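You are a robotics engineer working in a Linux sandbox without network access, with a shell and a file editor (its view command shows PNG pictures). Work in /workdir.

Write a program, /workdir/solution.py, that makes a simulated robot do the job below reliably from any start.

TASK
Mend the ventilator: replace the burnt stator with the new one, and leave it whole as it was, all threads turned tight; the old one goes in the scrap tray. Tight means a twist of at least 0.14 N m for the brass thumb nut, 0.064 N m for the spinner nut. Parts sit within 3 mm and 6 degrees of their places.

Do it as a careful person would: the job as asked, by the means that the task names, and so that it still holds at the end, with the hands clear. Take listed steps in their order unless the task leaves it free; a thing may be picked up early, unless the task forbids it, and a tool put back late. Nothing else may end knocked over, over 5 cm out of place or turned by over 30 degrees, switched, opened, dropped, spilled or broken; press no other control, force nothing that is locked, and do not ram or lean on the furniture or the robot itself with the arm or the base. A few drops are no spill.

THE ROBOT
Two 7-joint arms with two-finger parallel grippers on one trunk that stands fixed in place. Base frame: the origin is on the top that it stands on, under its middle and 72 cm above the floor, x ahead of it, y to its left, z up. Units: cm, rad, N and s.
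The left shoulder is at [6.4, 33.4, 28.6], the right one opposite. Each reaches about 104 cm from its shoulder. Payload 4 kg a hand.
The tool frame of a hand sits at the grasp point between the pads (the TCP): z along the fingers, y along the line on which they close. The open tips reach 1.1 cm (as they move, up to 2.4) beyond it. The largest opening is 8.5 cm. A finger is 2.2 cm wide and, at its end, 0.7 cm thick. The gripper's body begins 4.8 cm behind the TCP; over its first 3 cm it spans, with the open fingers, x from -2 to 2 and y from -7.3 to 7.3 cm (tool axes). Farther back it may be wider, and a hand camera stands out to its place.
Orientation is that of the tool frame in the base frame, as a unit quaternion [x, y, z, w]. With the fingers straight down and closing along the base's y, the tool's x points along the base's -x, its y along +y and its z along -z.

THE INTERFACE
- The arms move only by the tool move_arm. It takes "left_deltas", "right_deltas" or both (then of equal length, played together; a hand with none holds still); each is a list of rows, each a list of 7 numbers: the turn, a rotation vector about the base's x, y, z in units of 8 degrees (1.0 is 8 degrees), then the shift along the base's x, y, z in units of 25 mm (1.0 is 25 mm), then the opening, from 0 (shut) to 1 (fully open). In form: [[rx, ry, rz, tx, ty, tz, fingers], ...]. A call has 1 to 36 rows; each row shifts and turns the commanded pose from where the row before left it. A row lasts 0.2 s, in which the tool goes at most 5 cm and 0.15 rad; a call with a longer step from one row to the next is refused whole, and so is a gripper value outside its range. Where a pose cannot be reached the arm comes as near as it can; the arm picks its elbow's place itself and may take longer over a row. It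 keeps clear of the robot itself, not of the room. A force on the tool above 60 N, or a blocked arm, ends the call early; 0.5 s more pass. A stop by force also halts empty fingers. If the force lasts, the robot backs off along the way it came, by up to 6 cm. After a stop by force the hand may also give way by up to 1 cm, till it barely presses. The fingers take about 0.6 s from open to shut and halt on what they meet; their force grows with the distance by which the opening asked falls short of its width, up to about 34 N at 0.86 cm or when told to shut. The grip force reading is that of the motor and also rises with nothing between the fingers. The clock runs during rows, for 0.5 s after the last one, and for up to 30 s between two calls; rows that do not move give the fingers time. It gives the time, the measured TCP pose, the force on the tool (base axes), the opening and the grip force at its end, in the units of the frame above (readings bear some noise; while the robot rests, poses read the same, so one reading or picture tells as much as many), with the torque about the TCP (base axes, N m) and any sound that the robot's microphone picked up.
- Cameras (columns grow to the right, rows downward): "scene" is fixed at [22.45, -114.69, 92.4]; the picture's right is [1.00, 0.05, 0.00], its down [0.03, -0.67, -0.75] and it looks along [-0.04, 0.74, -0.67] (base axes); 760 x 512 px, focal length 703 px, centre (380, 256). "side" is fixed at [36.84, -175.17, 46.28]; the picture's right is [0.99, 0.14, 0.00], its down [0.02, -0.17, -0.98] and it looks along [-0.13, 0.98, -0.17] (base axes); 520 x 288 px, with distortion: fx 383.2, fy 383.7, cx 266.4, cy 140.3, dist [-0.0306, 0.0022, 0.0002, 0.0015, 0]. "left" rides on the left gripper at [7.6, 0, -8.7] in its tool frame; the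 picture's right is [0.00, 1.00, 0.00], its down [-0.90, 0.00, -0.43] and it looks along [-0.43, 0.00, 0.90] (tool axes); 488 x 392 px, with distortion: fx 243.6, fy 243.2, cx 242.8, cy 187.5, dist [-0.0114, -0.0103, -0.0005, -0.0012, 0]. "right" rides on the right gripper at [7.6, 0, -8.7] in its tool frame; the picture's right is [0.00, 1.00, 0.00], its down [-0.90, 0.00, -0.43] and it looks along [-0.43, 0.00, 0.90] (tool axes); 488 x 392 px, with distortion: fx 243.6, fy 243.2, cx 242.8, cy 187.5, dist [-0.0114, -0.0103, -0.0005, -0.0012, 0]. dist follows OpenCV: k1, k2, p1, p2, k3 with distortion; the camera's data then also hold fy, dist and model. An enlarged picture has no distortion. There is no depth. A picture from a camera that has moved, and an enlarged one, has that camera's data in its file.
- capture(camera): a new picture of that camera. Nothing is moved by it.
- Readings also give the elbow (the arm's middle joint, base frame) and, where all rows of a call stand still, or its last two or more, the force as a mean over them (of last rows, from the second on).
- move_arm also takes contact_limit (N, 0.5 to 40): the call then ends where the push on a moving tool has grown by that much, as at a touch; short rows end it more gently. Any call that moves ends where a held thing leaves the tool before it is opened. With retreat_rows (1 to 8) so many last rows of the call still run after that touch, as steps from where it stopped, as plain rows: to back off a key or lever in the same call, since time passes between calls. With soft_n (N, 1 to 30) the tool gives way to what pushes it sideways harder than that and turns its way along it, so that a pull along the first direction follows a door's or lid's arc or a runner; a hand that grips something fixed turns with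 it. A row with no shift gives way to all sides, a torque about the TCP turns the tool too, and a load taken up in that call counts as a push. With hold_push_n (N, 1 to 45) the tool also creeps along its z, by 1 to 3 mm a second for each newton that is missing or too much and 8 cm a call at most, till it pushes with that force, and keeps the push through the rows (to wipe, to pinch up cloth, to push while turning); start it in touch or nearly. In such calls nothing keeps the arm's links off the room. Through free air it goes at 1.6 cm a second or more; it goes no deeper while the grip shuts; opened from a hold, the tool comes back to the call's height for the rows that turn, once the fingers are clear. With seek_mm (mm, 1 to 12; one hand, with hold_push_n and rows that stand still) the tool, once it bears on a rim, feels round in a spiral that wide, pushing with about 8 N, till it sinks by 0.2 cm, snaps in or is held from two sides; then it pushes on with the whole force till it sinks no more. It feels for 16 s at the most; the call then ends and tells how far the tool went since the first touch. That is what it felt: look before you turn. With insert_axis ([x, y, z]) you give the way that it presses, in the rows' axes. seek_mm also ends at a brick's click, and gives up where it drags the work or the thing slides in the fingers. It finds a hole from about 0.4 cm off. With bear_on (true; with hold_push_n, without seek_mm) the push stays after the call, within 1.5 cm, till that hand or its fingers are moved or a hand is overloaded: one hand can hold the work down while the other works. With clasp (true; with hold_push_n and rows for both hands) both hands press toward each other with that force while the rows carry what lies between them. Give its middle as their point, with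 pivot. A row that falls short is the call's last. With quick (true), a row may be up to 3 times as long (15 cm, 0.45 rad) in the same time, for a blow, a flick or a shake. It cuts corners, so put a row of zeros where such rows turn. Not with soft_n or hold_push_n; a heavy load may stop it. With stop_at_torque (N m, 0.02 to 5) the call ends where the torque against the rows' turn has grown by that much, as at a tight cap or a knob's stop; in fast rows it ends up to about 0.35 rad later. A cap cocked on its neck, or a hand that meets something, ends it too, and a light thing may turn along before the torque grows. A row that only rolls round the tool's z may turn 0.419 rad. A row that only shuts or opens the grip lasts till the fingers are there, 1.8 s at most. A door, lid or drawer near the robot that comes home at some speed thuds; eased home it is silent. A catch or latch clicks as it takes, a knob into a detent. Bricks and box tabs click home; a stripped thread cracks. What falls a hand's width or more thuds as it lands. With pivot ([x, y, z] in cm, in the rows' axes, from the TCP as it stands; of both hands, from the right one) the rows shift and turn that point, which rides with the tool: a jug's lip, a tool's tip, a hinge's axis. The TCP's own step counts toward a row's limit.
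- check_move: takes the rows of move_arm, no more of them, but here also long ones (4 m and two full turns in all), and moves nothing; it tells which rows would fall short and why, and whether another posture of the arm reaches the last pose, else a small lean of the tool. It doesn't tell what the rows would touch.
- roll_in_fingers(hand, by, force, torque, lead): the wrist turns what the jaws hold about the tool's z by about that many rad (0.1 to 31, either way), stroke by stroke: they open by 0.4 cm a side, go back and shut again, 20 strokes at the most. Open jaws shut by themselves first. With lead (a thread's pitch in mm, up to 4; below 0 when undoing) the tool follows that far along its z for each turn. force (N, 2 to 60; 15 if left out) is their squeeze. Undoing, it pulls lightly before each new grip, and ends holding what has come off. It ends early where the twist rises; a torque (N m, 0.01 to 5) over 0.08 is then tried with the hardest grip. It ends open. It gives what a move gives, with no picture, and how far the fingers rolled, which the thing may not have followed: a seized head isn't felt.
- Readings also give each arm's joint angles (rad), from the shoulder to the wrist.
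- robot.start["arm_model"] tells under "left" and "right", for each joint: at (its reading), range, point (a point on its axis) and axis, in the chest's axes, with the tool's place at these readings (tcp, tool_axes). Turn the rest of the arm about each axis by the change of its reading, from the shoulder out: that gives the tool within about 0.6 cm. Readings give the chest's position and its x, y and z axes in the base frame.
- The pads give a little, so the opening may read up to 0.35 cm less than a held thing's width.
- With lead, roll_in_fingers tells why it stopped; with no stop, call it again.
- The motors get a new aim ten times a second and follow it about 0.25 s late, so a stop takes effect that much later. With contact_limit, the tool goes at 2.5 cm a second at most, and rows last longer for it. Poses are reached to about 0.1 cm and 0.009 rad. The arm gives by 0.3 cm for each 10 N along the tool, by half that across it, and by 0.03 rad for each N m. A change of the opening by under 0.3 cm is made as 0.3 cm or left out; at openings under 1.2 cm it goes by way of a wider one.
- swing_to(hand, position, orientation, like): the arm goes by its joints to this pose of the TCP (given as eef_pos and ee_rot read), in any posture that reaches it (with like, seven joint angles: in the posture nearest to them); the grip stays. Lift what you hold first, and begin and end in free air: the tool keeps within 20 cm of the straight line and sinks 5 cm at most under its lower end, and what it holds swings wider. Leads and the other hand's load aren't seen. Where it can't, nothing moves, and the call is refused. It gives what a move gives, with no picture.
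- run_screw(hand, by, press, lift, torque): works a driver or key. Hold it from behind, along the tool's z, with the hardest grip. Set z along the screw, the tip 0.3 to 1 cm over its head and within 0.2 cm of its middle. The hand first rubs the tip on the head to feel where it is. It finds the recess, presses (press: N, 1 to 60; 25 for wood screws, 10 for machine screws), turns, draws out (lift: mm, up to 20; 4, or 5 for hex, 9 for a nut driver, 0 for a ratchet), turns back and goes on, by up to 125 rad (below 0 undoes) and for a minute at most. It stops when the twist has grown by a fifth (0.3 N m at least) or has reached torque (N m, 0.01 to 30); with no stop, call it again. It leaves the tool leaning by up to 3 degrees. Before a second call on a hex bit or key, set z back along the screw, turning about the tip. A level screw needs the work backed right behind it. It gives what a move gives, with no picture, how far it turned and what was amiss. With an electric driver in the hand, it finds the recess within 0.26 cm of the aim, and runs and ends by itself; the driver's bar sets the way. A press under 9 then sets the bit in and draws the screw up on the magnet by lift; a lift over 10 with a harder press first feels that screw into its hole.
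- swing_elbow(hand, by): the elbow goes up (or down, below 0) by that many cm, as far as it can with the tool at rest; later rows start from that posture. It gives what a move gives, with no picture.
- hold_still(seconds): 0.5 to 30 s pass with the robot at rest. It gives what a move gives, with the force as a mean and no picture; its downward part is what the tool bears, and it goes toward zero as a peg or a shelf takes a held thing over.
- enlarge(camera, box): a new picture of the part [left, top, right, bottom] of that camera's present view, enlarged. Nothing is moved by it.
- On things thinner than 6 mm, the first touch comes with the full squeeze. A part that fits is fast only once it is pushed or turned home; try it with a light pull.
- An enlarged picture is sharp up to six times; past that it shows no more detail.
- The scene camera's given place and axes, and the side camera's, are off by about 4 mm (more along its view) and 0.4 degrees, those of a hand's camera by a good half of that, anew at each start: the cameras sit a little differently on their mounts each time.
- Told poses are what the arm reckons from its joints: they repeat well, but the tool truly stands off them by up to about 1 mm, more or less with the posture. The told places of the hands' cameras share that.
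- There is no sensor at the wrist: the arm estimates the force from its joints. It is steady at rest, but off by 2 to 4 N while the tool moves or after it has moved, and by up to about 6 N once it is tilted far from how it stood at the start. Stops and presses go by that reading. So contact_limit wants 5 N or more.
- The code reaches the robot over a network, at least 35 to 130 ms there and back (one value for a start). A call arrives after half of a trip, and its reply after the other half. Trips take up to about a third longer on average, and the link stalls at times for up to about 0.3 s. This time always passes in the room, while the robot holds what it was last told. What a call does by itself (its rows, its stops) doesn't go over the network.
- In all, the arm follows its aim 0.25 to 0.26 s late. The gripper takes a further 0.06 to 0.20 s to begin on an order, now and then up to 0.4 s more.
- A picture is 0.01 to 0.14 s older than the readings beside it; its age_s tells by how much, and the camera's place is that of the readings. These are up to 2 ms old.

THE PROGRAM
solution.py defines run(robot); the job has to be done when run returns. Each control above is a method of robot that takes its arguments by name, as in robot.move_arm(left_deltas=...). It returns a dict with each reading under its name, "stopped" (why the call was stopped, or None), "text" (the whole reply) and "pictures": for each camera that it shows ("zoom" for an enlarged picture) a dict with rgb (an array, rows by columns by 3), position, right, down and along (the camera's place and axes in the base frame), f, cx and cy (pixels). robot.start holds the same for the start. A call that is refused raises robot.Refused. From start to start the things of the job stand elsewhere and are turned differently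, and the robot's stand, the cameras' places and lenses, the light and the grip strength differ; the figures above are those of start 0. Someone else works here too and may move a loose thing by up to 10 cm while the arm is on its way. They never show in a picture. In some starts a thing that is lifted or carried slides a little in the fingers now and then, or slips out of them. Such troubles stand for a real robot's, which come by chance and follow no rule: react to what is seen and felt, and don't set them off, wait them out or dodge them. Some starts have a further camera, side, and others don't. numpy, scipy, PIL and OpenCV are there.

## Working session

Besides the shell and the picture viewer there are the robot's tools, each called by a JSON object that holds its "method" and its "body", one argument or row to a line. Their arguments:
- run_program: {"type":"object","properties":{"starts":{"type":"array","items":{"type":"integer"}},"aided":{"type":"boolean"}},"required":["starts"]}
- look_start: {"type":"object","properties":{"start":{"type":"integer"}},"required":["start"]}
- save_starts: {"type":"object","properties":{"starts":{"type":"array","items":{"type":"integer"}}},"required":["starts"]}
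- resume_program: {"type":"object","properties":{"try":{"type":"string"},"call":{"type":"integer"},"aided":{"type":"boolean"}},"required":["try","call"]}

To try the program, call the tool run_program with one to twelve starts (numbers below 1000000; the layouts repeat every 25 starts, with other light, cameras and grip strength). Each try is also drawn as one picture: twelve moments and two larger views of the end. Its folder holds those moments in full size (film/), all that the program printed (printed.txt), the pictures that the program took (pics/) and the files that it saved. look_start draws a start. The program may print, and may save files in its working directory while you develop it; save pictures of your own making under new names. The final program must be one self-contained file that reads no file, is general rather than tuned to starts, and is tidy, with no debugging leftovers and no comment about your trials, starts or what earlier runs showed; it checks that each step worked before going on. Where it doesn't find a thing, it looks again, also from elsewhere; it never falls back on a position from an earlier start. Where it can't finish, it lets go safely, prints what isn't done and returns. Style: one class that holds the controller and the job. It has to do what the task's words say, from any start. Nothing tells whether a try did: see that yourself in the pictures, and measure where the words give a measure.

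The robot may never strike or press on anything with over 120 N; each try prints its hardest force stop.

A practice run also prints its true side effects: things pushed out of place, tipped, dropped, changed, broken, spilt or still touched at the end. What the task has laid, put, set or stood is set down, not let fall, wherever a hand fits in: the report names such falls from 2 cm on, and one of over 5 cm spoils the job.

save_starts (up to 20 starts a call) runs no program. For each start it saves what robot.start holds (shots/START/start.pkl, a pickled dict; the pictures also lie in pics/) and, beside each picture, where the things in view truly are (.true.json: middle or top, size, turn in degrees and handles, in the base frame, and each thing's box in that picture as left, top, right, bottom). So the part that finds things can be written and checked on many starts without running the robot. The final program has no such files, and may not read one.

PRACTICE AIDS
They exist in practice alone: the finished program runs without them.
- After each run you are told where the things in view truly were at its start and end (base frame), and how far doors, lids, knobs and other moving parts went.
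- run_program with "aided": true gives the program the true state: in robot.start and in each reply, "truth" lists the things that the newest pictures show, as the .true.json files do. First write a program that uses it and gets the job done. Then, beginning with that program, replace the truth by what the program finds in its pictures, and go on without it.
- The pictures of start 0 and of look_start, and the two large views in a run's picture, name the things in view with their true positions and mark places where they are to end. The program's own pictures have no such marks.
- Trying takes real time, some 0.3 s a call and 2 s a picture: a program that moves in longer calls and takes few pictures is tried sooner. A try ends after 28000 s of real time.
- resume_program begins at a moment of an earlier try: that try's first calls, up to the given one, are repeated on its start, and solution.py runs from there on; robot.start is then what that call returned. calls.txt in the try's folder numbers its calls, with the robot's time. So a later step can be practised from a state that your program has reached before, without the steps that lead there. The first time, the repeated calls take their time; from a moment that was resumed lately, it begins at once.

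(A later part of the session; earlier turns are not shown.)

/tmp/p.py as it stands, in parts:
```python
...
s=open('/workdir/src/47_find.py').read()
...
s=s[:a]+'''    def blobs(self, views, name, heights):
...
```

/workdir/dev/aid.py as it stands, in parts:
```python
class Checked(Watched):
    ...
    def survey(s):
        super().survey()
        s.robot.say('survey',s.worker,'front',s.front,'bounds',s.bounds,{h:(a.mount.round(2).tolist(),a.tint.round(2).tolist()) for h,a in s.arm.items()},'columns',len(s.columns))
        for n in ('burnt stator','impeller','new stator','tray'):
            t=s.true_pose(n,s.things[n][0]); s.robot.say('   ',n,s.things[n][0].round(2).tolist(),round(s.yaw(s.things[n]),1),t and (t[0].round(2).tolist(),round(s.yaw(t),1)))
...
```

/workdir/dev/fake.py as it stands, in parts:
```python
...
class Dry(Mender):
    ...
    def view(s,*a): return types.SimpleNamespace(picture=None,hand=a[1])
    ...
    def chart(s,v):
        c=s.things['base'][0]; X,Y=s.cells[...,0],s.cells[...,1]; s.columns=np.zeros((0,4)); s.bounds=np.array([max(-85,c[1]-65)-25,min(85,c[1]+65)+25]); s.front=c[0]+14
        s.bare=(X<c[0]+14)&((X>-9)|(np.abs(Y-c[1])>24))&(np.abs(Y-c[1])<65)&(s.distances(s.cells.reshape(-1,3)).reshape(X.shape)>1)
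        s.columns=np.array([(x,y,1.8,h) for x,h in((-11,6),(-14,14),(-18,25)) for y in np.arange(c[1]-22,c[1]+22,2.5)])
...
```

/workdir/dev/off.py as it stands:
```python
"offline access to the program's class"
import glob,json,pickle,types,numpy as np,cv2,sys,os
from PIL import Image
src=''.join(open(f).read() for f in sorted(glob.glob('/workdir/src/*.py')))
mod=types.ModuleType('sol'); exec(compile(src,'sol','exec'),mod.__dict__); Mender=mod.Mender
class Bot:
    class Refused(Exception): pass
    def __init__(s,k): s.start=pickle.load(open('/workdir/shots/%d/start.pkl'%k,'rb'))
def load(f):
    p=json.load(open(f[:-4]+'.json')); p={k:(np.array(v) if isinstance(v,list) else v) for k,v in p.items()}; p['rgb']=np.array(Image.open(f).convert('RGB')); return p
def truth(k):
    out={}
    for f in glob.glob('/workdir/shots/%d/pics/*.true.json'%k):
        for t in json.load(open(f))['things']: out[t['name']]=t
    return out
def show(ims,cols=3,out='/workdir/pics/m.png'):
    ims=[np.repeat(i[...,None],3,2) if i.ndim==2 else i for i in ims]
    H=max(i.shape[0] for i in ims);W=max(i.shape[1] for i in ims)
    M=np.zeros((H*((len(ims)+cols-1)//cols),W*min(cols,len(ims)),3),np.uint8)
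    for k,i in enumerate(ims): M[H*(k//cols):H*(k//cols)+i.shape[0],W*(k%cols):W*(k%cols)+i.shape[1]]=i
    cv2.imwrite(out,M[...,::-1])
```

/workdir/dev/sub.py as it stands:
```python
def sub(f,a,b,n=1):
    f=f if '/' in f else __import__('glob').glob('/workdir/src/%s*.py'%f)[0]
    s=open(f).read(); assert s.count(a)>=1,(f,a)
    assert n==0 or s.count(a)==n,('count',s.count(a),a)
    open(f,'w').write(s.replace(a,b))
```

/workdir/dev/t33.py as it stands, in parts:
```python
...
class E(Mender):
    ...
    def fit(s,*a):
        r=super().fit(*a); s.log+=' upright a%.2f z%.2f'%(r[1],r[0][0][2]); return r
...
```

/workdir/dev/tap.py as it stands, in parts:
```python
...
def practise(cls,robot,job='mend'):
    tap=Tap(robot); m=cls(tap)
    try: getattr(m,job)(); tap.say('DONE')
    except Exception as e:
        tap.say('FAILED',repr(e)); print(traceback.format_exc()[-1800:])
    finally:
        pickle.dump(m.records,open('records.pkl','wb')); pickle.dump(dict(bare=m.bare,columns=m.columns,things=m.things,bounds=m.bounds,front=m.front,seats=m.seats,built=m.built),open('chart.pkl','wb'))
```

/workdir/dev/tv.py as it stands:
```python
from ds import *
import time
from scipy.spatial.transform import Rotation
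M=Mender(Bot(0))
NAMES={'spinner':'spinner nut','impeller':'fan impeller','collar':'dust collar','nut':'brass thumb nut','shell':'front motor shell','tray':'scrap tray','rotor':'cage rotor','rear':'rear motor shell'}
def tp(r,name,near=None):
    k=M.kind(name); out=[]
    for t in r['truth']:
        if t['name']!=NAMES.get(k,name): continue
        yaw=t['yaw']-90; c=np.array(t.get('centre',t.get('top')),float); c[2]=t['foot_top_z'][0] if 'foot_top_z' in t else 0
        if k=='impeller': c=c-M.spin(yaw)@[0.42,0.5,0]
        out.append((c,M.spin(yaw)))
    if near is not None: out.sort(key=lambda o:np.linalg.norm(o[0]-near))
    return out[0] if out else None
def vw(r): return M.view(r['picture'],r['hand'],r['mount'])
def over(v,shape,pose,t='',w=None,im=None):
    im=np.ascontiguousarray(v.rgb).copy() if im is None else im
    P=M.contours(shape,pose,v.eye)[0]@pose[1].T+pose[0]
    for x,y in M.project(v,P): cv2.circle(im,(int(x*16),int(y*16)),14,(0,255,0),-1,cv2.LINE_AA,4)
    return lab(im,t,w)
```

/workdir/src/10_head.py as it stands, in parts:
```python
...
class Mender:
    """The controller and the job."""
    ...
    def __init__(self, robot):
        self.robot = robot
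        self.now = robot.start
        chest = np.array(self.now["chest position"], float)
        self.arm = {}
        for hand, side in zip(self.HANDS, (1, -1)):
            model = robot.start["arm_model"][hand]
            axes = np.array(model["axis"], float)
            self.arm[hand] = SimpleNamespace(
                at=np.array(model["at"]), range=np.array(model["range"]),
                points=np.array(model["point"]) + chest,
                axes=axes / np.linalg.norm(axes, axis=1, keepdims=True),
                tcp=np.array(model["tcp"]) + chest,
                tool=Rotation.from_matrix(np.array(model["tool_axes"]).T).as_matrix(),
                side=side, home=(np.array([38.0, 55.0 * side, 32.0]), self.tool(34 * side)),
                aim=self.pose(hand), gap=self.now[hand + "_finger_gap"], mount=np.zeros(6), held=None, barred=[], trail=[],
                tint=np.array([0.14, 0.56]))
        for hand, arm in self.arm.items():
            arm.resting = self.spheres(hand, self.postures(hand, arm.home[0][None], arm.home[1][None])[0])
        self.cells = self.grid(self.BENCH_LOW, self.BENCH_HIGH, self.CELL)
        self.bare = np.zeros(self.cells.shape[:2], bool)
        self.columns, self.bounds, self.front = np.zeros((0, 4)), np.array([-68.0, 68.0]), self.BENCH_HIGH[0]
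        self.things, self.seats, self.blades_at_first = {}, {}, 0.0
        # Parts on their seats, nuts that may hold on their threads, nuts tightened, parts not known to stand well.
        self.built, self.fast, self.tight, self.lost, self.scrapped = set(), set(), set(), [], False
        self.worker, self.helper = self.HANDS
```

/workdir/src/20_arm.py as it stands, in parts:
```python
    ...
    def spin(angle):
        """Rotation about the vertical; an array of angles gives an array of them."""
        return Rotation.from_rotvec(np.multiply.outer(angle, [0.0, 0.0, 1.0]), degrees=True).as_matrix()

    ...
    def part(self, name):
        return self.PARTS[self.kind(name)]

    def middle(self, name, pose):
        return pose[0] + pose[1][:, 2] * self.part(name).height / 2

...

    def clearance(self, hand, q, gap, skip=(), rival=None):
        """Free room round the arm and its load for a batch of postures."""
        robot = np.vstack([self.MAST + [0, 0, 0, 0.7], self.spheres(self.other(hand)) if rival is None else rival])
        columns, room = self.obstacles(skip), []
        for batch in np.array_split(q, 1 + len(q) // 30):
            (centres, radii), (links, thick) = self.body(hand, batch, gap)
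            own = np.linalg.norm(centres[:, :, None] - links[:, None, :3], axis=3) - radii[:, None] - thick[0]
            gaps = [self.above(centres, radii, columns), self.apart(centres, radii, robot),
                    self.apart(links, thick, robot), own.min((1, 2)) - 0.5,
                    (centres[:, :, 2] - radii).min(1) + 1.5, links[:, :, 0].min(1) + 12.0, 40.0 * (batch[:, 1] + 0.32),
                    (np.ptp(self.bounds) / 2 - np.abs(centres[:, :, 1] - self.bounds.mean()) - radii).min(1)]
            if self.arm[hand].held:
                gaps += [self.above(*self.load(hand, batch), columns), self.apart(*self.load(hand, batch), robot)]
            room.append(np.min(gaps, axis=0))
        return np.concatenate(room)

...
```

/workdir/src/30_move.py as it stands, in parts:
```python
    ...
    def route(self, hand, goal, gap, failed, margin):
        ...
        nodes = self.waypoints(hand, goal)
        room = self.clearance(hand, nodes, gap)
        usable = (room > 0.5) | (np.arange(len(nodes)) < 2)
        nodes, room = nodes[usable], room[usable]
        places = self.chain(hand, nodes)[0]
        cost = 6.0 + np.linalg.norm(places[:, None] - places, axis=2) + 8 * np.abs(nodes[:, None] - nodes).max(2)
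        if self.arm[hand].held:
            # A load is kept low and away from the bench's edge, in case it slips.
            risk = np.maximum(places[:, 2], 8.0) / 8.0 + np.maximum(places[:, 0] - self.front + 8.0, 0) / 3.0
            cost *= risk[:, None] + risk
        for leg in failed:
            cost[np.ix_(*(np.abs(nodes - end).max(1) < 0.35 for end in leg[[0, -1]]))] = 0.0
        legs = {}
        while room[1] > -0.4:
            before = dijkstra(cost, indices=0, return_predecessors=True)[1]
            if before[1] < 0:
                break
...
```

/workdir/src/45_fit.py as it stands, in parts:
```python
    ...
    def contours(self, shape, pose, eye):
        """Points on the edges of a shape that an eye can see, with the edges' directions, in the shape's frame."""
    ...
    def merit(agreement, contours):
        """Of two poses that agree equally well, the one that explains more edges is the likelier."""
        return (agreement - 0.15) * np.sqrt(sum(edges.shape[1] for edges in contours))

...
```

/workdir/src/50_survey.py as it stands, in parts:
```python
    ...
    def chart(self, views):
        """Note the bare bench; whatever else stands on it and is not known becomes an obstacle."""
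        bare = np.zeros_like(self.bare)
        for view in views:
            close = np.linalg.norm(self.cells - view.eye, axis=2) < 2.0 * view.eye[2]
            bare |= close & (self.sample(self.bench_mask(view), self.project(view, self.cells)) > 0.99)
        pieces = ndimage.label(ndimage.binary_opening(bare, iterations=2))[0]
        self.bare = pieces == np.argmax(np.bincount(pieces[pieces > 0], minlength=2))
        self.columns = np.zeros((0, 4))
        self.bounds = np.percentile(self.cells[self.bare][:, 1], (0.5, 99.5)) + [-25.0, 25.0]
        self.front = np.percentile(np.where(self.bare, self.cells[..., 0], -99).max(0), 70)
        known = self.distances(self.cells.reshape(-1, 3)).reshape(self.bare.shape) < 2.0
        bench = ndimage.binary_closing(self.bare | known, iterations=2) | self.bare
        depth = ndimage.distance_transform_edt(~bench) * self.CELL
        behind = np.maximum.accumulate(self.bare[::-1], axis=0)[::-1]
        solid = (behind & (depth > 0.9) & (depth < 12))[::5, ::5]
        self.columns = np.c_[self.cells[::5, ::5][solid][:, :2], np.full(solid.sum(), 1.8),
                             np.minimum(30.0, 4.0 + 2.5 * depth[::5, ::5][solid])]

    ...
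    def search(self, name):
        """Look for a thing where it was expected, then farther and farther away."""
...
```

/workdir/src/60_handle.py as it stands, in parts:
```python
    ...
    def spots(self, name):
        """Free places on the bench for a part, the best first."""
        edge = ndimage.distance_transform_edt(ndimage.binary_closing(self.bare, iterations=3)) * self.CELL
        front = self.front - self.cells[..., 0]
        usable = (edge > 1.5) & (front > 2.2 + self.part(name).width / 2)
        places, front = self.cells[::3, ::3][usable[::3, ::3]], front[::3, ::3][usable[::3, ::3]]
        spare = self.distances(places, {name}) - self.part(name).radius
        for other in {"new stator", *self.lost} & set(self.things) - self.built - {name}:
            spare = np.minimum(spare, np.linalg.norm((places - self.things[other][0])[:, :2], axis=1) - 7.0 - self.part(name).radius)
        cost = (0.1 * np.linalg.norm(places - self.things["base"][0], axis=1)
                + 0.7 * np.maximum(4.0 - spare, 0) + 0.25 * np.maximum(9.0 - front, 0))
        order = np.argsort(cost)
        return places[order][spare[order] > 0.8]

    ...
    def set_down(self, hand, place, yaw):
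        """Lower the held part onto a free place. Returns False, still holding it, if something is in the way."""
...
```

View /workdir/pics/m.png

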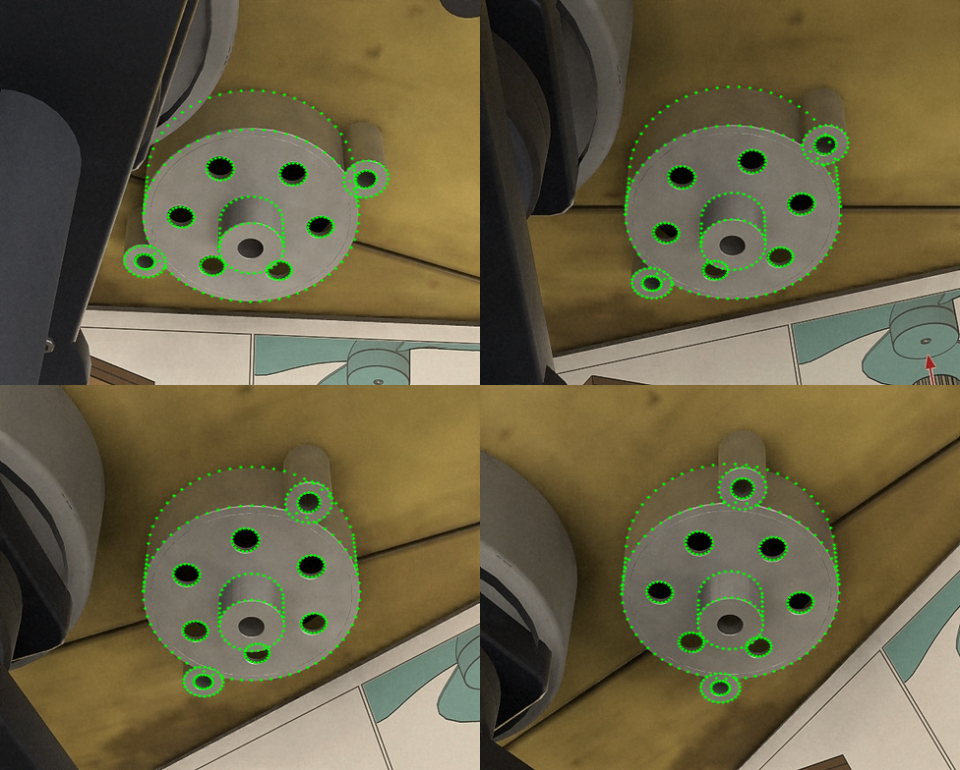

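```bash
cd /workdir/dev; python3 - <<'E'
from sub import sub
sub('45','''        fits, pixel = [], np.linalg.norm(views[0].eye - middle) / views[0].f[0]
''','''        fits, pixel = [], np.linalg.norm(views[0].eye - middle) / views[0].f[0]
        standing = self.fit(views, kind, (middle * [1, 1, 0], self.spin(max(rolls) / 2)),
                            (max(reach) * step, max(reach) * step, 0, 0.6 * max(rolls)))
        if part.radius > 2.0 and standing[1] > 0.55:
            return standing
''')
sub('45','''        return max(fits, key=lambda fit: (self.middle(kind, fit[0])[2] > 0.3 * part.height,
                                          self.merit(fit[1], [self.contours(kind, fit[0], view.eye) for view in views])))
''','''        fits = [standing] + [fit for fit in fits if self.middle(kind, fit[0])[2] > 0.3 * part.height]
        return max(fits, key=lambda fit: self.merit(fit[1], [self.contours(kind, fit[0], view.eye) for view in views]))
''')
E
(timeout 1500 python3 t33.py "n%2==0 and not 7<n<15 and not 56<n<64" > /tmp/a.txt 2>&1 &  timeout 1500 python3 t33.py "n%2==1 and not 6<n<15 and not 57<n<64" > /tmp/b.txt 2>&1; wait); sort -n /tmp/a.txt /tmp/b.txt | cut -c1-230
```

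```text
Still running in the background as job /tmp/bash_jobs.1000/79ab88049153 (pid 3753).
```

```bash
cd /workdir/dev; cat > t35.py <<'E'
import pickle,sys,numpy as np,cv2,re
from off import *
ims=[]
for run in sys.argv[1:]:
    c=pickle.load(open('/workdir/runs/%s/chart.pkl'%run,'rb')); b=c['bare']; S=3
    im=cv2.resize(np.dstack([b*120+40]*3).astype(np.uint8),None,fx=S,fy=S,interpolation=0)
    P=lambda p:(int((p[1]+85)*2*S),int((p[0]+30)*2*S))
    for x,y,r,t in c['columns']: cv2.circle(im,P((x,y)),2,(255,120,0),-1)
    for n in('base','tray'): cv2.circle(im,P(c['things'][n][0]),7*2*S,(255,0,0),1)
    for p in((6,33),(6,-33),(0,0)): cv2.circle(im,P(p),5*2*S,(0,0,255),2)
    name=None
    for l in open('/workdir/runs/%s/printed.txt'%run):
        m=re.search(r'\] take (.*?) (left|right)',l)
        if m: name=m[1]
        m=re.search(r'set_down \w+ \[(.*?),(.*?),',l)
        if m:
            p=float(m[1]),float(m[2]); cv2.circle(im,P(p),int(Mender.PARTS[name.split()[-1]].radius*2*S),(0,255,0),1); cv2.putText(im,name[:3],P(p),0,0.45,(255,255,0),1)
    cv2.putText(im,run,(5,15),0,0.5,(255,0,255),1); ims.append(cv2.resize(im,None,fx=.75,fy=.75,interpolation=cv2.INTER_AREA))
show(ims,2)
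E
python3 t35.py 033_start72 033_start73 033_start74 033_start76 033_start78 033_start79 033_start83 033_start84
```

```text
(no output)
```

View /workdir/pics/m.png

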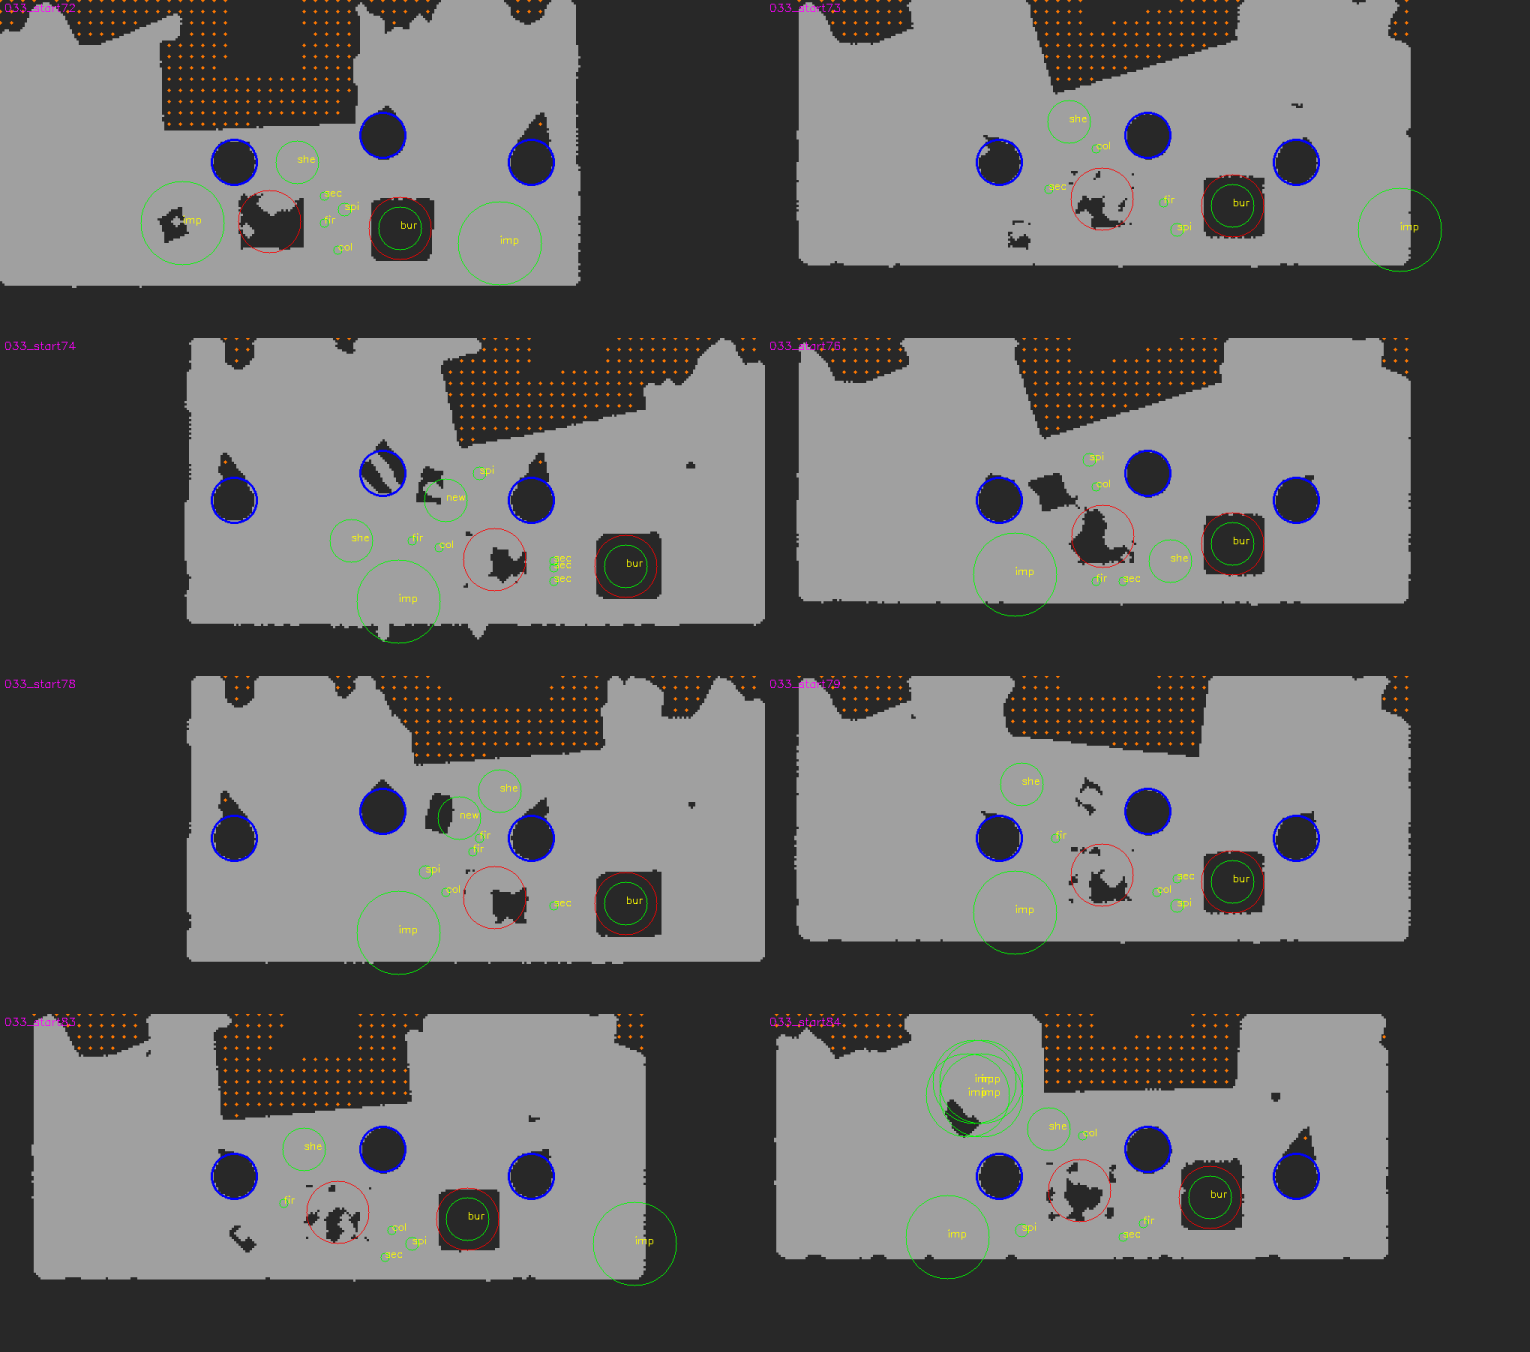

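```bash
cd /workdir/dev; cat fake.py allfake.sh; cat plot.py; sort -n /tmp/a.txt /tmp/b.txt | cut -c1-230
```

```text
"kinematic stand-in for checking plans and logic offline"
import sys,time,traceback
sys.path.insert(0,'/workdir/dev')
from off import *
from scipy.spatial.transform import Rotation
class Fake(Bot):
    def bind(s,m):
        s.m=m; s.t=0; s.calls=0; s.st={h:dict(q=m.joints(h),pose=m.pose(h),gap=8.5) for h in m.HANDS}; s.tight=set(); s.low=9; s.swings=0; s.short=0; s.elbows=0; s.high={}; s.expo=0; s.back=9
    def reply(s,stopped=None,text=''):
        s.calls+=1; r=dict(stopped=stopped,text=text,time=s.t)
        for h,a in s.st.items():
            r[h+'_eef_pos']=a['pose'][0].copy(); r[h+'_ee_rot']=Rotation.from_matrix(a['pose'][1]).as_quat(); r[h+'_joint angles']=a['q']; r[h+'_finger_gap']=a['gap']; r[h+'_force']=[0,0,0]; r[h+'_wrist_torque']=[0,0,0]
        return r
    def between(s,h):
        m=s.m; a=m.arm[h]
        if a.held: return a.held.name
        p=s.st[h]['pose'][0]
        for n,(pl,t) in m.things.items():
            if m.kind(n) in m.PARTS and 'room' not in n and np.linalg.norm((p-pl)[:2])<(2.5 if 'stator' in n else 1.7) and 0.3<p[2]-pl[2]-m.part(n).floor<3 and (n not in m.built or m.kind(n)=='nut' or not any(m.things[o][0][2]>pl[2] for o in m.built)): return n
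    def move_arm(s,left_deltas=None,right_deltas=None,contact_limit=None,**k):
        m=s.m; h='left' if left_deltas else 'right'; a=s.st[h]; rows=left_deltas or right_deltas; assert len(rows)<=36
        s.t+=0.6
        for r in rows:
            r=np.array(r); tw=np.radians(r[:3]*8); sh=r[3:6]*2.5
            p,R=a['pose']; roll=np.linalg.norm(np.cross(tw,R[:,2]))<1e-3
            assert np.linalg.norm(sh)<=5 and np.linalg.norm(tw)<=(0.419 if roll else 0.15),(r,)
            new=(p+sh,Rotation.from_rotvec(tw).as_matrix()@R); s.t+=0.2
            q,ok=m.solve(h,new[0][None],new[1][None],a['q'][None])
            if not ok[0]: print('   OUT OF REACH',h,new[0].round(1)); return s.reply(None,'out of reach')
            n=s.between(h); held=m.arm[h].held
            s.back=min(s.back,m.chain(h,q)[2][0,3,0])
            if held:
                pl=m.compose(new,held.pose)[0]; s.high[n]=max(s.high.get(n,0),pl[2])
                if np.linalg.norm((pl-m.seats[n][0])[:2])>1: s.expo+=0.2*max(pl[2]-5,0)
            if contact_limit and held:
                pl=m.compose(new,held.pose)[0]; floor=0.0
                if np.linalg.norm((pl-m.seats[n][0])[:2])<0.5: floor=m.entry(n)[2]
                elif np.linalg.norm((pl-m.things['tray'][0])[:2])<3: floor=0.4
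                if pl[2]<floor and sh[2]<0:
                    a['pose']=(new[0]+[0,0,floor-pl[2]],new[1]); a['q']=q[0]; return s.reply('force changed')
            if contact_limit and not held and n in s.tight and sh[2]>0 and a['gap']<m.part(n).width+0.1: return s.reply('force changed')
            a['pose'],a['q']=new,q[0]; g=r[6]*8.5
            if n and g<m.part(n).width and a['gap']>=m.part(n).width-0.1: g=m.part(n).width-0.05
            a['gap']=g
        return s.reply()
    def check_move(s,left_deltas=None,right_deltas=None):
        h='left' if left_deltas else 'right'; a=s.st[h]; rows=left_deltas or right_deltas; assert len(rows)<=36
        q=a['q']; pose=a['pose']; s.calls+=1
        for r in rows:
            r=np.array(r); end=(pose[0]+r[3:6]*2.5,Rotation.from_rotvec(np.radians(r[:3]*8)).as_matrix()@pose[1])
            for p,R in s.m.between(pose,end):
                (q,),(ok,)=s.m.solve(h,p[None],R[None],q[None])
                if not ok: s.short+=1; return dict(text='would fall short')
            pose=end
        return dict(text='every row is in reach')
    def hold_still(s,seconds): s.t+=seconds; return s.reply()
    def roll_in_fingers(s,hand,**k): s.tight.add(s.between(hand)); s.t+=12; return s.reply('the twist rose to the torque asked for')
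    def swing_elbow(s,hand,by):
        a=s.st[hand]; q=a['q'].copy(); s.elbows+=1
        def el(q): return s.m.chain(hand,q[None])[2][0,3,2]
        for f in range(80):
            pl,tu,po,ax=s.m.chain(hand,q[None]); J=np.concatenate([np.cross(ax,pl[:,None]-po),30*ax],2)[0]
            nv=np.linalg.svd(J.T)[2][-1]; best=q
            for sg in (1,-1):
                qq,ok=s.m.solve(hand,a['pose'][0][None],a['pose'][1][None],(q+sg*0.05*nv)[None])
                if ok[0] and el(qq[0])>el(best)+0.01: best=qq[0]
            if best is q: break
            q=best
        a['q']=q; s.t+=3; return s.reply()
    def swing_to(s,hand,position,orientation,like):
        s.st[hand].update(q=np.array(like),pose=(np.array(position),Rotation.from_quat(orientation).as_matrix())); s.t+=5; s.swings+=1; return s.reply()
class Dry(Mender):
    verbose=False
    def snap(s,h): return types.SimpleNamespace(picture=None,hand=h)
    def view(s,*a): return types.SimpleNamespace(picture=None,hand=a[1])
    def tints(s,v): return np.zeros((3,2,2))
    def bench_mask(s,v): return np.zeros((2,2))
    def calibrate(s,h,v): print('  calib views',h,len(v),end=';'); return 99
    def fan(s): return np.array(s.T['burnt stator']['centre'])*[1,1,0]
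    def blobs(s,v,n,height=0): return [(1,s.fan().tolist())]
    def fit(s,views,shape,pose,*a): return pose,0.9
    def blade_yaw(s,v,p,near,*a): return near
    def tray_as_booked(s,v): return True
    def sight(s,v,n):
        if n=='tray': s.things[n]=(s.fan()+[1.5,29,0],np.eye(3))
        elif n not in s.things: t=s.T[n]; s.things[n]=(np.array(t['centre'])*[1,1,0],s.spin(t['yaw']))
        return True
    def chart(s,v):
        c=s.things['base'][0]; X,Y=s.cells[...,0],s.cells[...,1]; s.columns=np.zeros((0,4)); s.bounds=np.array([max(-85,c[1]-65)-25,min(85,c[1]+65)+25]); s.front=c[0]+14
        s.bare=(X<c[0]+14)&((X>-9)|(np.abs(Y-c[1])>24))&(np.abs(Y-c[1])<65)&(s.distances(s.cells.reshape(-1,3)).reshape(X.shape)>1)
        s.columns=np.array([(x,y,1.8,h) for x,h in((-11,6),(-14,14),(-18,25)) for y in np.arange(c[1]-22,c[1]+22,2.5)])
    def inspect(s,h,n,pose=None): return True
    def inspect_held(s,h): return True
    def inspect_seat(s,h,n): return True
    def travel(s,h,goal,gap=None):
        try: return super().travel(h,goal,gap)
        except s.Blocked:
            s.takes.append('BLK8')
            if s.verbose:
                w=s.now[h+'_finger_gap'] if s.arm[h].held or gap is None else gap
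                q,ok=s.postures(h,goal[0][None],goal[1][None])
                print('\n  NOWAY',h,s.arm[h].aim[0].round(1),round(s.hand_yaw(h)),'->',goal[0].round(1),round(s.yaw(goal)+180),s.joints(h).round(2),q.round(2),ok)
                if ok[0]: print(s.clearance(h,s.waypoints(h,goal),w).round(1))
                (c,r),(l,t)=s.body(h,q,w); rb=np.vstack([s.MAST,s.spheres(s.other(h))]); co=s.obstacles()
                print('\n    goal: cols',s.above(c,r,co),'robot',s.apart(c,r,rb),'links',s.apart(l,t,rb),'mast',s.apart(l,t,s.MAST),'other q',s.joints(s.other(h)).round(2))
                if s.arm[h].held: print('     load',s.above(*s.load(h,q),co),s.apart(*s.load(h,q),rb))
            raise
    def stroke(s,n):
        k=super().stroke(n)
        if k.lean or np.ptp(k.rolls)<90: s.takes.append('8stroke(%d,%d,%d)'%(k.yaw,k.lean,np.ptp(k.rolls)))
        return k
    def take(s,n,h,lean,yaw):
        if s.verbose: print('\n  take',n,h,lean,round(yaw),s.things[n][0].round(1),end='')
        s.takes.append('%s:%s%s'%(n[:3]+n[-2:],h[0],lean or '')); return super().take(n,h,lean,yaw)
if __name__=='__main__':
    Dry.verbose='-v' in sys.argv
    for k in [int(a) for a in sys.argv[1:] if a!='-v']:
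        t0=time.time(); b=Fake(k); m=Dry(b); b.bind(m); m.T=truth(k); m.takes=[]
        print(k,m.T['burnt stator']['centre'][:2],m.T.get('new stator',{}).get('centre'),end='')
        try: m.mend(); res='ok'
        except Exception as e:
            res='FAIL '+repr(e)
            if not isinstance(e,(RuntimeError,m.Blocked)) or Dry.verbose: traceback.print_exc()
        print(' ->',res,'t',round(b.t),'calls',b.calls,'swings',b.swings,'short',b.short,'elbows',b.elbows,'back',round(b.back),'expo',round(b.expo),{n[:5]:round(z) for n,z in b.high.items() if z>16.5},'cpu',round(time.time()-t0),'takes',len(m.takes),' '.join(t for t in m.takes if 'or:' in t or '8' in t),flush=True)
cd /workdir; (OMP_NUM_THREADS=1 python3 dev/fake.py $(seq 0 12) > /tmp/a.txt 2>&1 & OMP_NUM_THREADS=1 python3 dev/fake.py $(seq 13 24) > /tmp/b.txt 2>&1; wait); cat /tmp/a.txt /tmp/b.txt | sed 's/  calib views//g' | cut -c1-260
from fake import *
def plan_image(m,name=None,lean=0,S=5):
    lo=np.array([-25,-80]); W,H=160*S,65*S
    im=np.zeros((H,W,3),np.uint8)
    def px(p): return (int((p[1]-lo[1])*S),int((p[0]-lo[0])*S))
    for c in m.cells[m.bare][::1]: cv2.rectangle(im,px(c-0.25),px(c+0.25),(110,100,50),-1)
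    if name:
        P=m.cells[::4,::4][m.bare[::4,::4]]
        for h,col in (('left',(0,255,0)),('right',(80,160,255))):
            yaws=np.tile(np.arange(0,360,30.),len(P)); e=m.grip_ease(name,h,lean,np.repeat(P,12,0),yaws).reshape(-1,12).max(1)
            for p,v in zip(P,e):
                if np.isfinite(v): cv2.circle(im,tuple(np.array(px(p))+(2 if h=='left' else -2)),2 if v>-2 else 1,col,-1)
    for x,y,r,t in m.obstacles(): cv2.circle(im,px((x,y)),int(r*S),(255,255,255),1)
    cv2.circle(im,px((0,0)),int(5.2*S),(255,0,0),1)
    for n,(p,_) in m.things.items(): cv2.putText(im,n[:3]+n[-2:],px(p),0,0.4,(255,0,255),1)
    return im
if __name__=='__main__':
    ims=[]
    for k in map(int,sys.argv[3:]):
        b=Fake(k); m=Dry(b); b.bind(m); m.T=truth(k); m.takes=[]
        if sys.argv[1]=='start': m.survey()
        else:
            try: m.mend()
            except RuntimeError as e: print(k,e)
        im=plan_image(m,*( (sys.argv[2].split(':')[0],float(sys.argv[2].split(':')[1])) if ':' in sys.argv[2] else ())); cv2.putText(im,str(k),(5,20),0,0.7,(255,255,255),2); ims.append(im)
    show(ims,2)
0 027_start56 36 spinner true [99, 99, 99] None blob [-72.7 -85.6 -97. ] True  upright a0.24 z0.00 free t176 z1.2 a0.59 n4 (array([-72.53, -85.66, -97.84]), 176, 'lost') 11s
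1 027_start56 48 spinner true [26.5, 5.2, 1.2] 0 blob [-0.   0.  -0.4] True  upright a0.38 z0.00 free t20 z1.2 a0.41 n4 upright a0.39 z0.07 (array([-0.05,  0.04, -0.05]), 0, 'stands') 9s
2 027_start56 62 impeller true [19.3, 25.6, 12.1] 0 blob [ 0.2 -1.1 -1.7] True  upright a0.16 z0.00 free t1 z12.1 a0.61 n4 upright a0.62 z10.37 (array([-0.13, -0.65, -0.  ]), 0, 'built') 59s
3 027_start56 91 shell true [19.3, 25.0, 7.0] 0 blob [-0.2  0.  -1.4] True  upright a0.14 z0.00 free t0 z7.0 a0.65 n4 upright a0.65 z5.17 (array([ 0.  , -0.04, -0.  ]), 0, 'built') 169s
4 027_start56 116 shell true [99, 99, 99] None blob [-97.4 -76.6 -98.2] True  upright a0.37 z0.00 free t162 z1.8 a0.49 n3 (array([-97.25, -76.55, -97.19]), 162, 'lost') 94s
5 027_start56 128 shell true [14.4, 7.4, 1.8] 180 blob [-0.3 -0.   0.2] True  upright a0.28 z0.00 free t160 z2.2 a0.41 n4 (array([-0.22, -0.09,  0.45]), 160, 'lost') 139s
6 027_start56 140 shell true [10.5, 13.3, 1.9] 174 blob [-0.2 -0.   0.1] True  upright a0.31 z0.00 free t174 z1.9 a0.46 n4 (array([-0.04,  0.  ,  0.04]), 174, 'lost') 139s
15 027_start57 43 collar true [14.3, -10.0, 9.5] 0 blob [-0.1 -0.  -0.3] True  upright a0.14 z0.00 free t0 z9.5 a0.61 n4 upright a0.61 z8.78 (array([ 0.02, -0.03,  0.  ]), 0, 'built') 9s
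16 027_start57 81 shell true [14.3, 2.7, 1.8] 0 blob [-0.1 -0.1 -1. ] True  upright a0.67 z0.00 free t0 z1.8 a0.67 n4 upright a0.68 z-0.06 (array([-0.01,  0.02, -0.  ]), 0, 'stands') 35s
17 027_start57 95 shell true [7.7, 3.9, 1.8] 0 blob [ 0.  -0.   0.2] True  upright a0.57 z0.00 free t0 z1.8 a0.57 n4 upright a0.59 z-0.07 (array([-0.02,  0.  ,  0.  ]), 0, 'stands') 37s
18 027_start57 108 shell true [7.5, 3.5, 1.8] 0 blob [0.2 0.2 0.2] True  upright a0.57 z0.00 free t0 z1.8 a0.57 n4 upright a0.58 z-0.02 (array([ 0.01, -0.01, -0.  ]), 0, 'stands') 35s
19 027_start57 120 shell true [16.7, -46.1, 1.8] 0 blob [-0.   0.1 -1. ] True  upright a0.67 z0.00 free t0 z1.8 a0.67 n4 upright a0.69 z-0.07 (array([ 0.08,  0.05, -0.  ]), 0, 'stands') 35s
20 027_start57 141 second nut true [3.6, -9.7, 0.9] 0 blob [-0.  -0.1 -0.1] True  upright a0.57 z0.00 free t1 z0.9 a0.60 n4 upright a0.58 z-0.00 (array([ 0.03, -0.06,  0.  ]), 0, 'stands') 10s
21 027_start59 35 spinner true [322.5, -14.5, -70.6] 132 blob [-298.4   -9.9   71.4] False  upright a0.16 z0.00 free t102 z1.1 a0.16 n3 False 9s
22 027_start59 43 spinner true [322.5, -14.5, -70.6] 132 blob [-336.2    3.9   71.4] False  upright a0.18 z0.00 free t76 z1.9 a0.22 n4 False 10s
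23 027_start59 51 spinner true [322.5, -14.5, -70.6] 132 blob [-315.1  -15.6   71.4] False  upright a0.10 z0.00 free t142 z0.9 a0.13 n4 False 11s
24 027_start61 39 impeller true [19.3, -14.3, 12.1] 0 blob [ 0.2 -0.7 -2.9] True  upright a0.14 z0.00 free t0 z12.1 a0.62 n4 upright a0.62 z10.37 (array([-0.1 , -0.62,  0.  ]), 0, 'built') 68s
25 027_start61 65 second nut true [18.5, -8.5, 3.3] 0 blob [-0.2  0.1 -0.1] True  upright a0.18 z0.00 free t1 z3.3 a0.64 n3 upright a0.63 z2.45 (array([-0.03,  0.05, -0.1 ]), 0, 'lost') 9s
26 027_start61 77 second nut true [18.5, -8.5, 3.3] 0 blob [-0.1  0.1 -0.1] True  upright a0.17 z0.00 free t1 z3.3 a0.62 n3 upright a0.61 z2.42 (array([-0.  ,  0.05, -0.1 ]), 0, 'lost') 9s
27 027_start61 89 second nut true [19.6, -4.2, 0.9] 0 blob [-0.3 -0.1 -0.1] True  upright a0.63 z0.00 free t1 z0.9 a0.65 n4 upright a0.64 z0.03 (array([-0.  ,  0.01,  0.  ]), 0, 'stands') 10s
28 027_start61 107 burnt stator true [19.2, -15.0, 4.3] 0 blob [-0.   0.3  0.1] True  upright a0.25 z0.00 free t1 z4.3 a0.53 n4 upright a0.54 z2.13 (array([ 0.05, -0.01, -0.  ]), 0, 'built') 30s
29 027_start61 131 shell true [6.1, -18.6, 1.8] 0 blob [-0.1  0.2 -1. ] True  upright a0.73 z0.00 free t0 z1.8 a0.73 n4 upright a0.73 z-0.02 (array([ 0.01,  0.07, -0.  ]), 0, 'stands') 37s
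30 027_start61 143 shell true [22.2, -40.2, 1.8] 0 blob [-0.2  0.1 -1. ] True  upright a0.71 z0.00 free t0 z1.8 a0.71 n4 upright a0.73 z-0.06 (array([-0.06,  0.01, -0.  ]), 0, 'stands') 36s
31 027_start61 165 second nut true [16.3, -12.1, 8.9] 0 blob [-0.2  0.1  0.3] True  upright a0.17 z0.00 free t3 z9.0 a0.52 n2 upright a0.50 z8.10 (array([-0.03, -0.01,  0.  ]), 0, 'built') 7s
32 027_start61 190 impeller true [27.7, 51.2, 1.7] 0 blob [-0.3 -0.3 -0.9] True  upright a0.66 z0.00 free t0 z1.7 a0.66 n4 upright a0.67 z-0.07 (array([-0.06, -0.67,  0.  ]), 0, 'stands') 1s
33 027_start61 211 spinner true [19.2, -15.1, 15.2] 0 blob [0.  0.1 0. ] True  upright a0.10 z0.00 free t1 z15.3 a0.43 n4 upright a0.43 z14.19 (array([-0.01,  0.02, -0.01]), 0, 'built') 12s
34 027_start66 39 impeller true [99, 99, 99] None blob [-103.3 -121.   -98.2] True  upright a0.58 z0.00 free t0 z1.7 a0.58 n4 upright a0.58 z-0.05 (array([-103.37, -121.34,  -97.3 ]), 0, 'stands') 1s
35 027_start66 52 collar true [99, 99, 99] None blob [ -87.6 -111.6  -93.4] False  upright a0.16 z0.00 free t105 z4.4 a0.37 n2 False 5s
36 027_start66 60 collar true [99, 99, 99] None blob [-102.8 -103.8  -98.2] True  upright a0.55 z0.00 free t2 z0.7 a0.58 n4 upright a0.56 z0.02 (array([-102.84, -104.04,  -98.3 ]), 0, 'stands') 8s
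37 027_start69 43 collar true [19.2, 25.0, 9.5] 0 blob [-0.   0.2 -0.3] True  upright a0.09 z0.00 free t1 z9.5 a0.62 n4 upright a0.61 z8.83 (array([0.03, 0.13, 0.  ]), 0, 'built') 9s
39 027_start69 85 burnt stator true [19.2, 24.9, 4.3] 0 blob [-0.1  0.3  0.1] True  upright a0.23 z0.00 free t1 z4.3 a0.52 n4 upright a0.54 z2.13 (array([0.08, 0.1 , 0.  ]), 0, 'built') 31s
41 027_start69 130 second nut true [21.0, 37.3, 0.9] 0 blob [ 0.   0.  -0.1] True  upright a0.47 z0.00 free t1 z0.9 a0.55 n4 upright a0.54 z0.04 (array([0.07, 0.04, 0.  ]), 0, 'stands') 9s
43 027_start71 43 collar true [19.3, -14.9, 9.5] 0 blob [-0.2  0.1 -0.3] True  upright a0.11 z0.00 free t0 z9.5 a0.56 n4 upright a0.55 z8.80 (array([-0.09,  0.03, -0.  ]), 0, 'built') 9s
45 027_start71 72 first nut true [17.1, -38.5, 1.1] 90 blob [ 0.   0.3 -0.3] True  upright a0.24 z0.00 free t90 z1.0 a0.47 n3 (array([ 0.01,  0.06, -0.15]), 90, 'lost') 8s
47 027_start71 96 first nut true [17.1, -38.5, 1.1] 90 blob [ 0.   0.2 -0.3] True  upright a0.25 z0.00 free t90 z1.0 a0.51 n2 (array([-0.04,  0.06, -0.11]), 90, 'lost') 5s
49 027_start71 120 first nut true [17.1, -38.5, 1.1] 90 blob [ 0.   0.3 -0.3] True  upright a0.24 z0.00 free t90 z1.0 a0.49 n3 (array([-0.  ,  0.06, -0.11]), 90, 'lost') 8s
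51 027_start71 146 second nut true [9.1, -11.3, 0.9] 180 blob [-0.1  0.2 -0.1] True  upright a0.33 z0.00 free t180 z0.8 a0.50 n4 (array([-0.02,  0.08, -0.05]), 180, 'lost') 12s
53 027_start71 170 second nut true [7.5, 11.1, 0.9] 0 blob [-0.4  0.1 -0.1] True  upright a0.66 z0.00 free t1 z0.9 a0.67 n4 upright a0.66 z-0.03 (array([-0.14, -0.  , -0.  ]), 0, 'stands') 11s
76
76
```

```bash
cd /workdir/dev; grep -n "bounds\|self.front" ../src/*.py | cut -c1-200; python3 - <<'E'
from sub import sub
sub('10','''self.columns, self.bounds, self.front = np.zeros((0, 4)), np.array([-68.0, 68.0]), self.BENCH_HIGH[0]''','''self.columns, self.sides, self.front = np.zeros((0, 4)), np.array([-43.0, 43.0]), self.BENCH_HIGH[0]''')
sub('20','''(np.ptp(self.bounds) / 2 - np.abs(centres[:, :, 1] - self.bounds.mean()) - radii).min(1)]''','''(self.within_sides(centres) + 25.0 - radii).min(1)]''')
sub('20','''    def clearance(self''','''    def within_sides(self, places):
        return np.minimum(places[..., 1] - self.sides[0], self.sides[1] - places[..., 1])

    def within_edges(self, places):
        """How far these places lie from the nearest of the bench's front and side edges."""
        return np.minimum(self.front - places[..., 0], self.within_sides(places))

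    def clearance(self''')
sub('30','np.maximum(places[:, 0] - self.front + 8.0, 0) / 3.0','np.maximum(8.0 - self.within_edges(places), 0) / 3.0')
sub('50','''self.bounds = np.percentile(self.cells[self.bare][:, 1], (0.5, 99.5)) + [-25.0, 25.0]''','''self.sides = np.percentile(self.cells[self.bare][:, 1], (0.5, 99.5))''')
sub('60','''        front = self.front - self.cells[..., 0]
        usable = (edge > 1.5) & (front > 2.2 + self.part(name).width / 2)
        places, front = self.cells[::3, ::3][usable[::3, ::3]], front[::3, ::3][usable[::3, ::3]]
''','''        usable = (edge > 1.5) & (self.within_edges(self.cells) > 2.2 + self.part(name).width / 2)
        places = self.cells[::3, ::3][usable[::3, ::3]]
''')
sub('60','0.25 * np.maximum(9.0 - front, 0))','0.08 * np.maximum(13.0 - self.within_edges(places), 0) ** 2)')
sub('/workdir/dev/fake.py','s.bounds=np.array([max(-85,c[1]-65)-25,min(85,c[1]+65)+25])','s.sides=np.array([max(-85,c[1]-68),min(85,c[1]+68)])')
sub('/workdir/dev/fake.py','(np.abs(Y-c[1])<65)','(np.abs(Y-c[1])<68)')
sub('/workdir/dev/fake.py','''if __name__=='__main__':''','''    def set_down(s,h,p,yaw):
        n=s.arm[h].held.name
        if n in('impeller','shell') or s.within_edges(p)<8: s.takes.append('8%s%s%d(%d,%d)e%.0f'%(n[:3],h[0],s.arm[h].held.lean,p[0],p[1],s.within_edges(p)))
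        return super().set_down(h,p,yaw)
if __name__=='__main__':''')
sub('/workdir/dev/tap.py','bounds=m.bounds','sides=m.sides')
sub('/workdir/dev/aid.py',"'bounds',s.bounds","'sides',s.sides")
E
cat /tmp/bash_jobs.1000/79ab88049153/rc
```

```text
../src/10_head.py:120:        self.columns, self.bounds, self.front = np.zeros((0, 4)), np.array([-68.0, 68.0]), self.BENCH_HIGH[0]
../src/20_arm.py:223:                    (np.ptp(self.bounds) / 2 - np.abs(centres[:, :, 1] - self.bounds.mean()) - radii).min(1)]
../src/30_move.py:130:            risk = np.maximum(places[:, 2], 8.0) / 8.0 + np.maximum(places[:, 0] - self.front + 8.0, 0) / 3.0
../src/47_find.py:99:        return [place for place in places if place[0] < self.front + 1.0
../src/50_survey.py:51:        self.bounds = np.percentile(self.cells[self.bare][:, 1], (0.5, 99.5)) + [-25.0, 25.0]
../src/50_survey.py:52:        self.front = np.percentile(np.where(self.bare, self.cells[..., 0], -99).max(0), 70)
../src/60_handle.py:56:        front = self.front - self.cells[..., 0]cat: /tmp/bash_jobs.1000/79ab88049153/rc: No such file or directory
```

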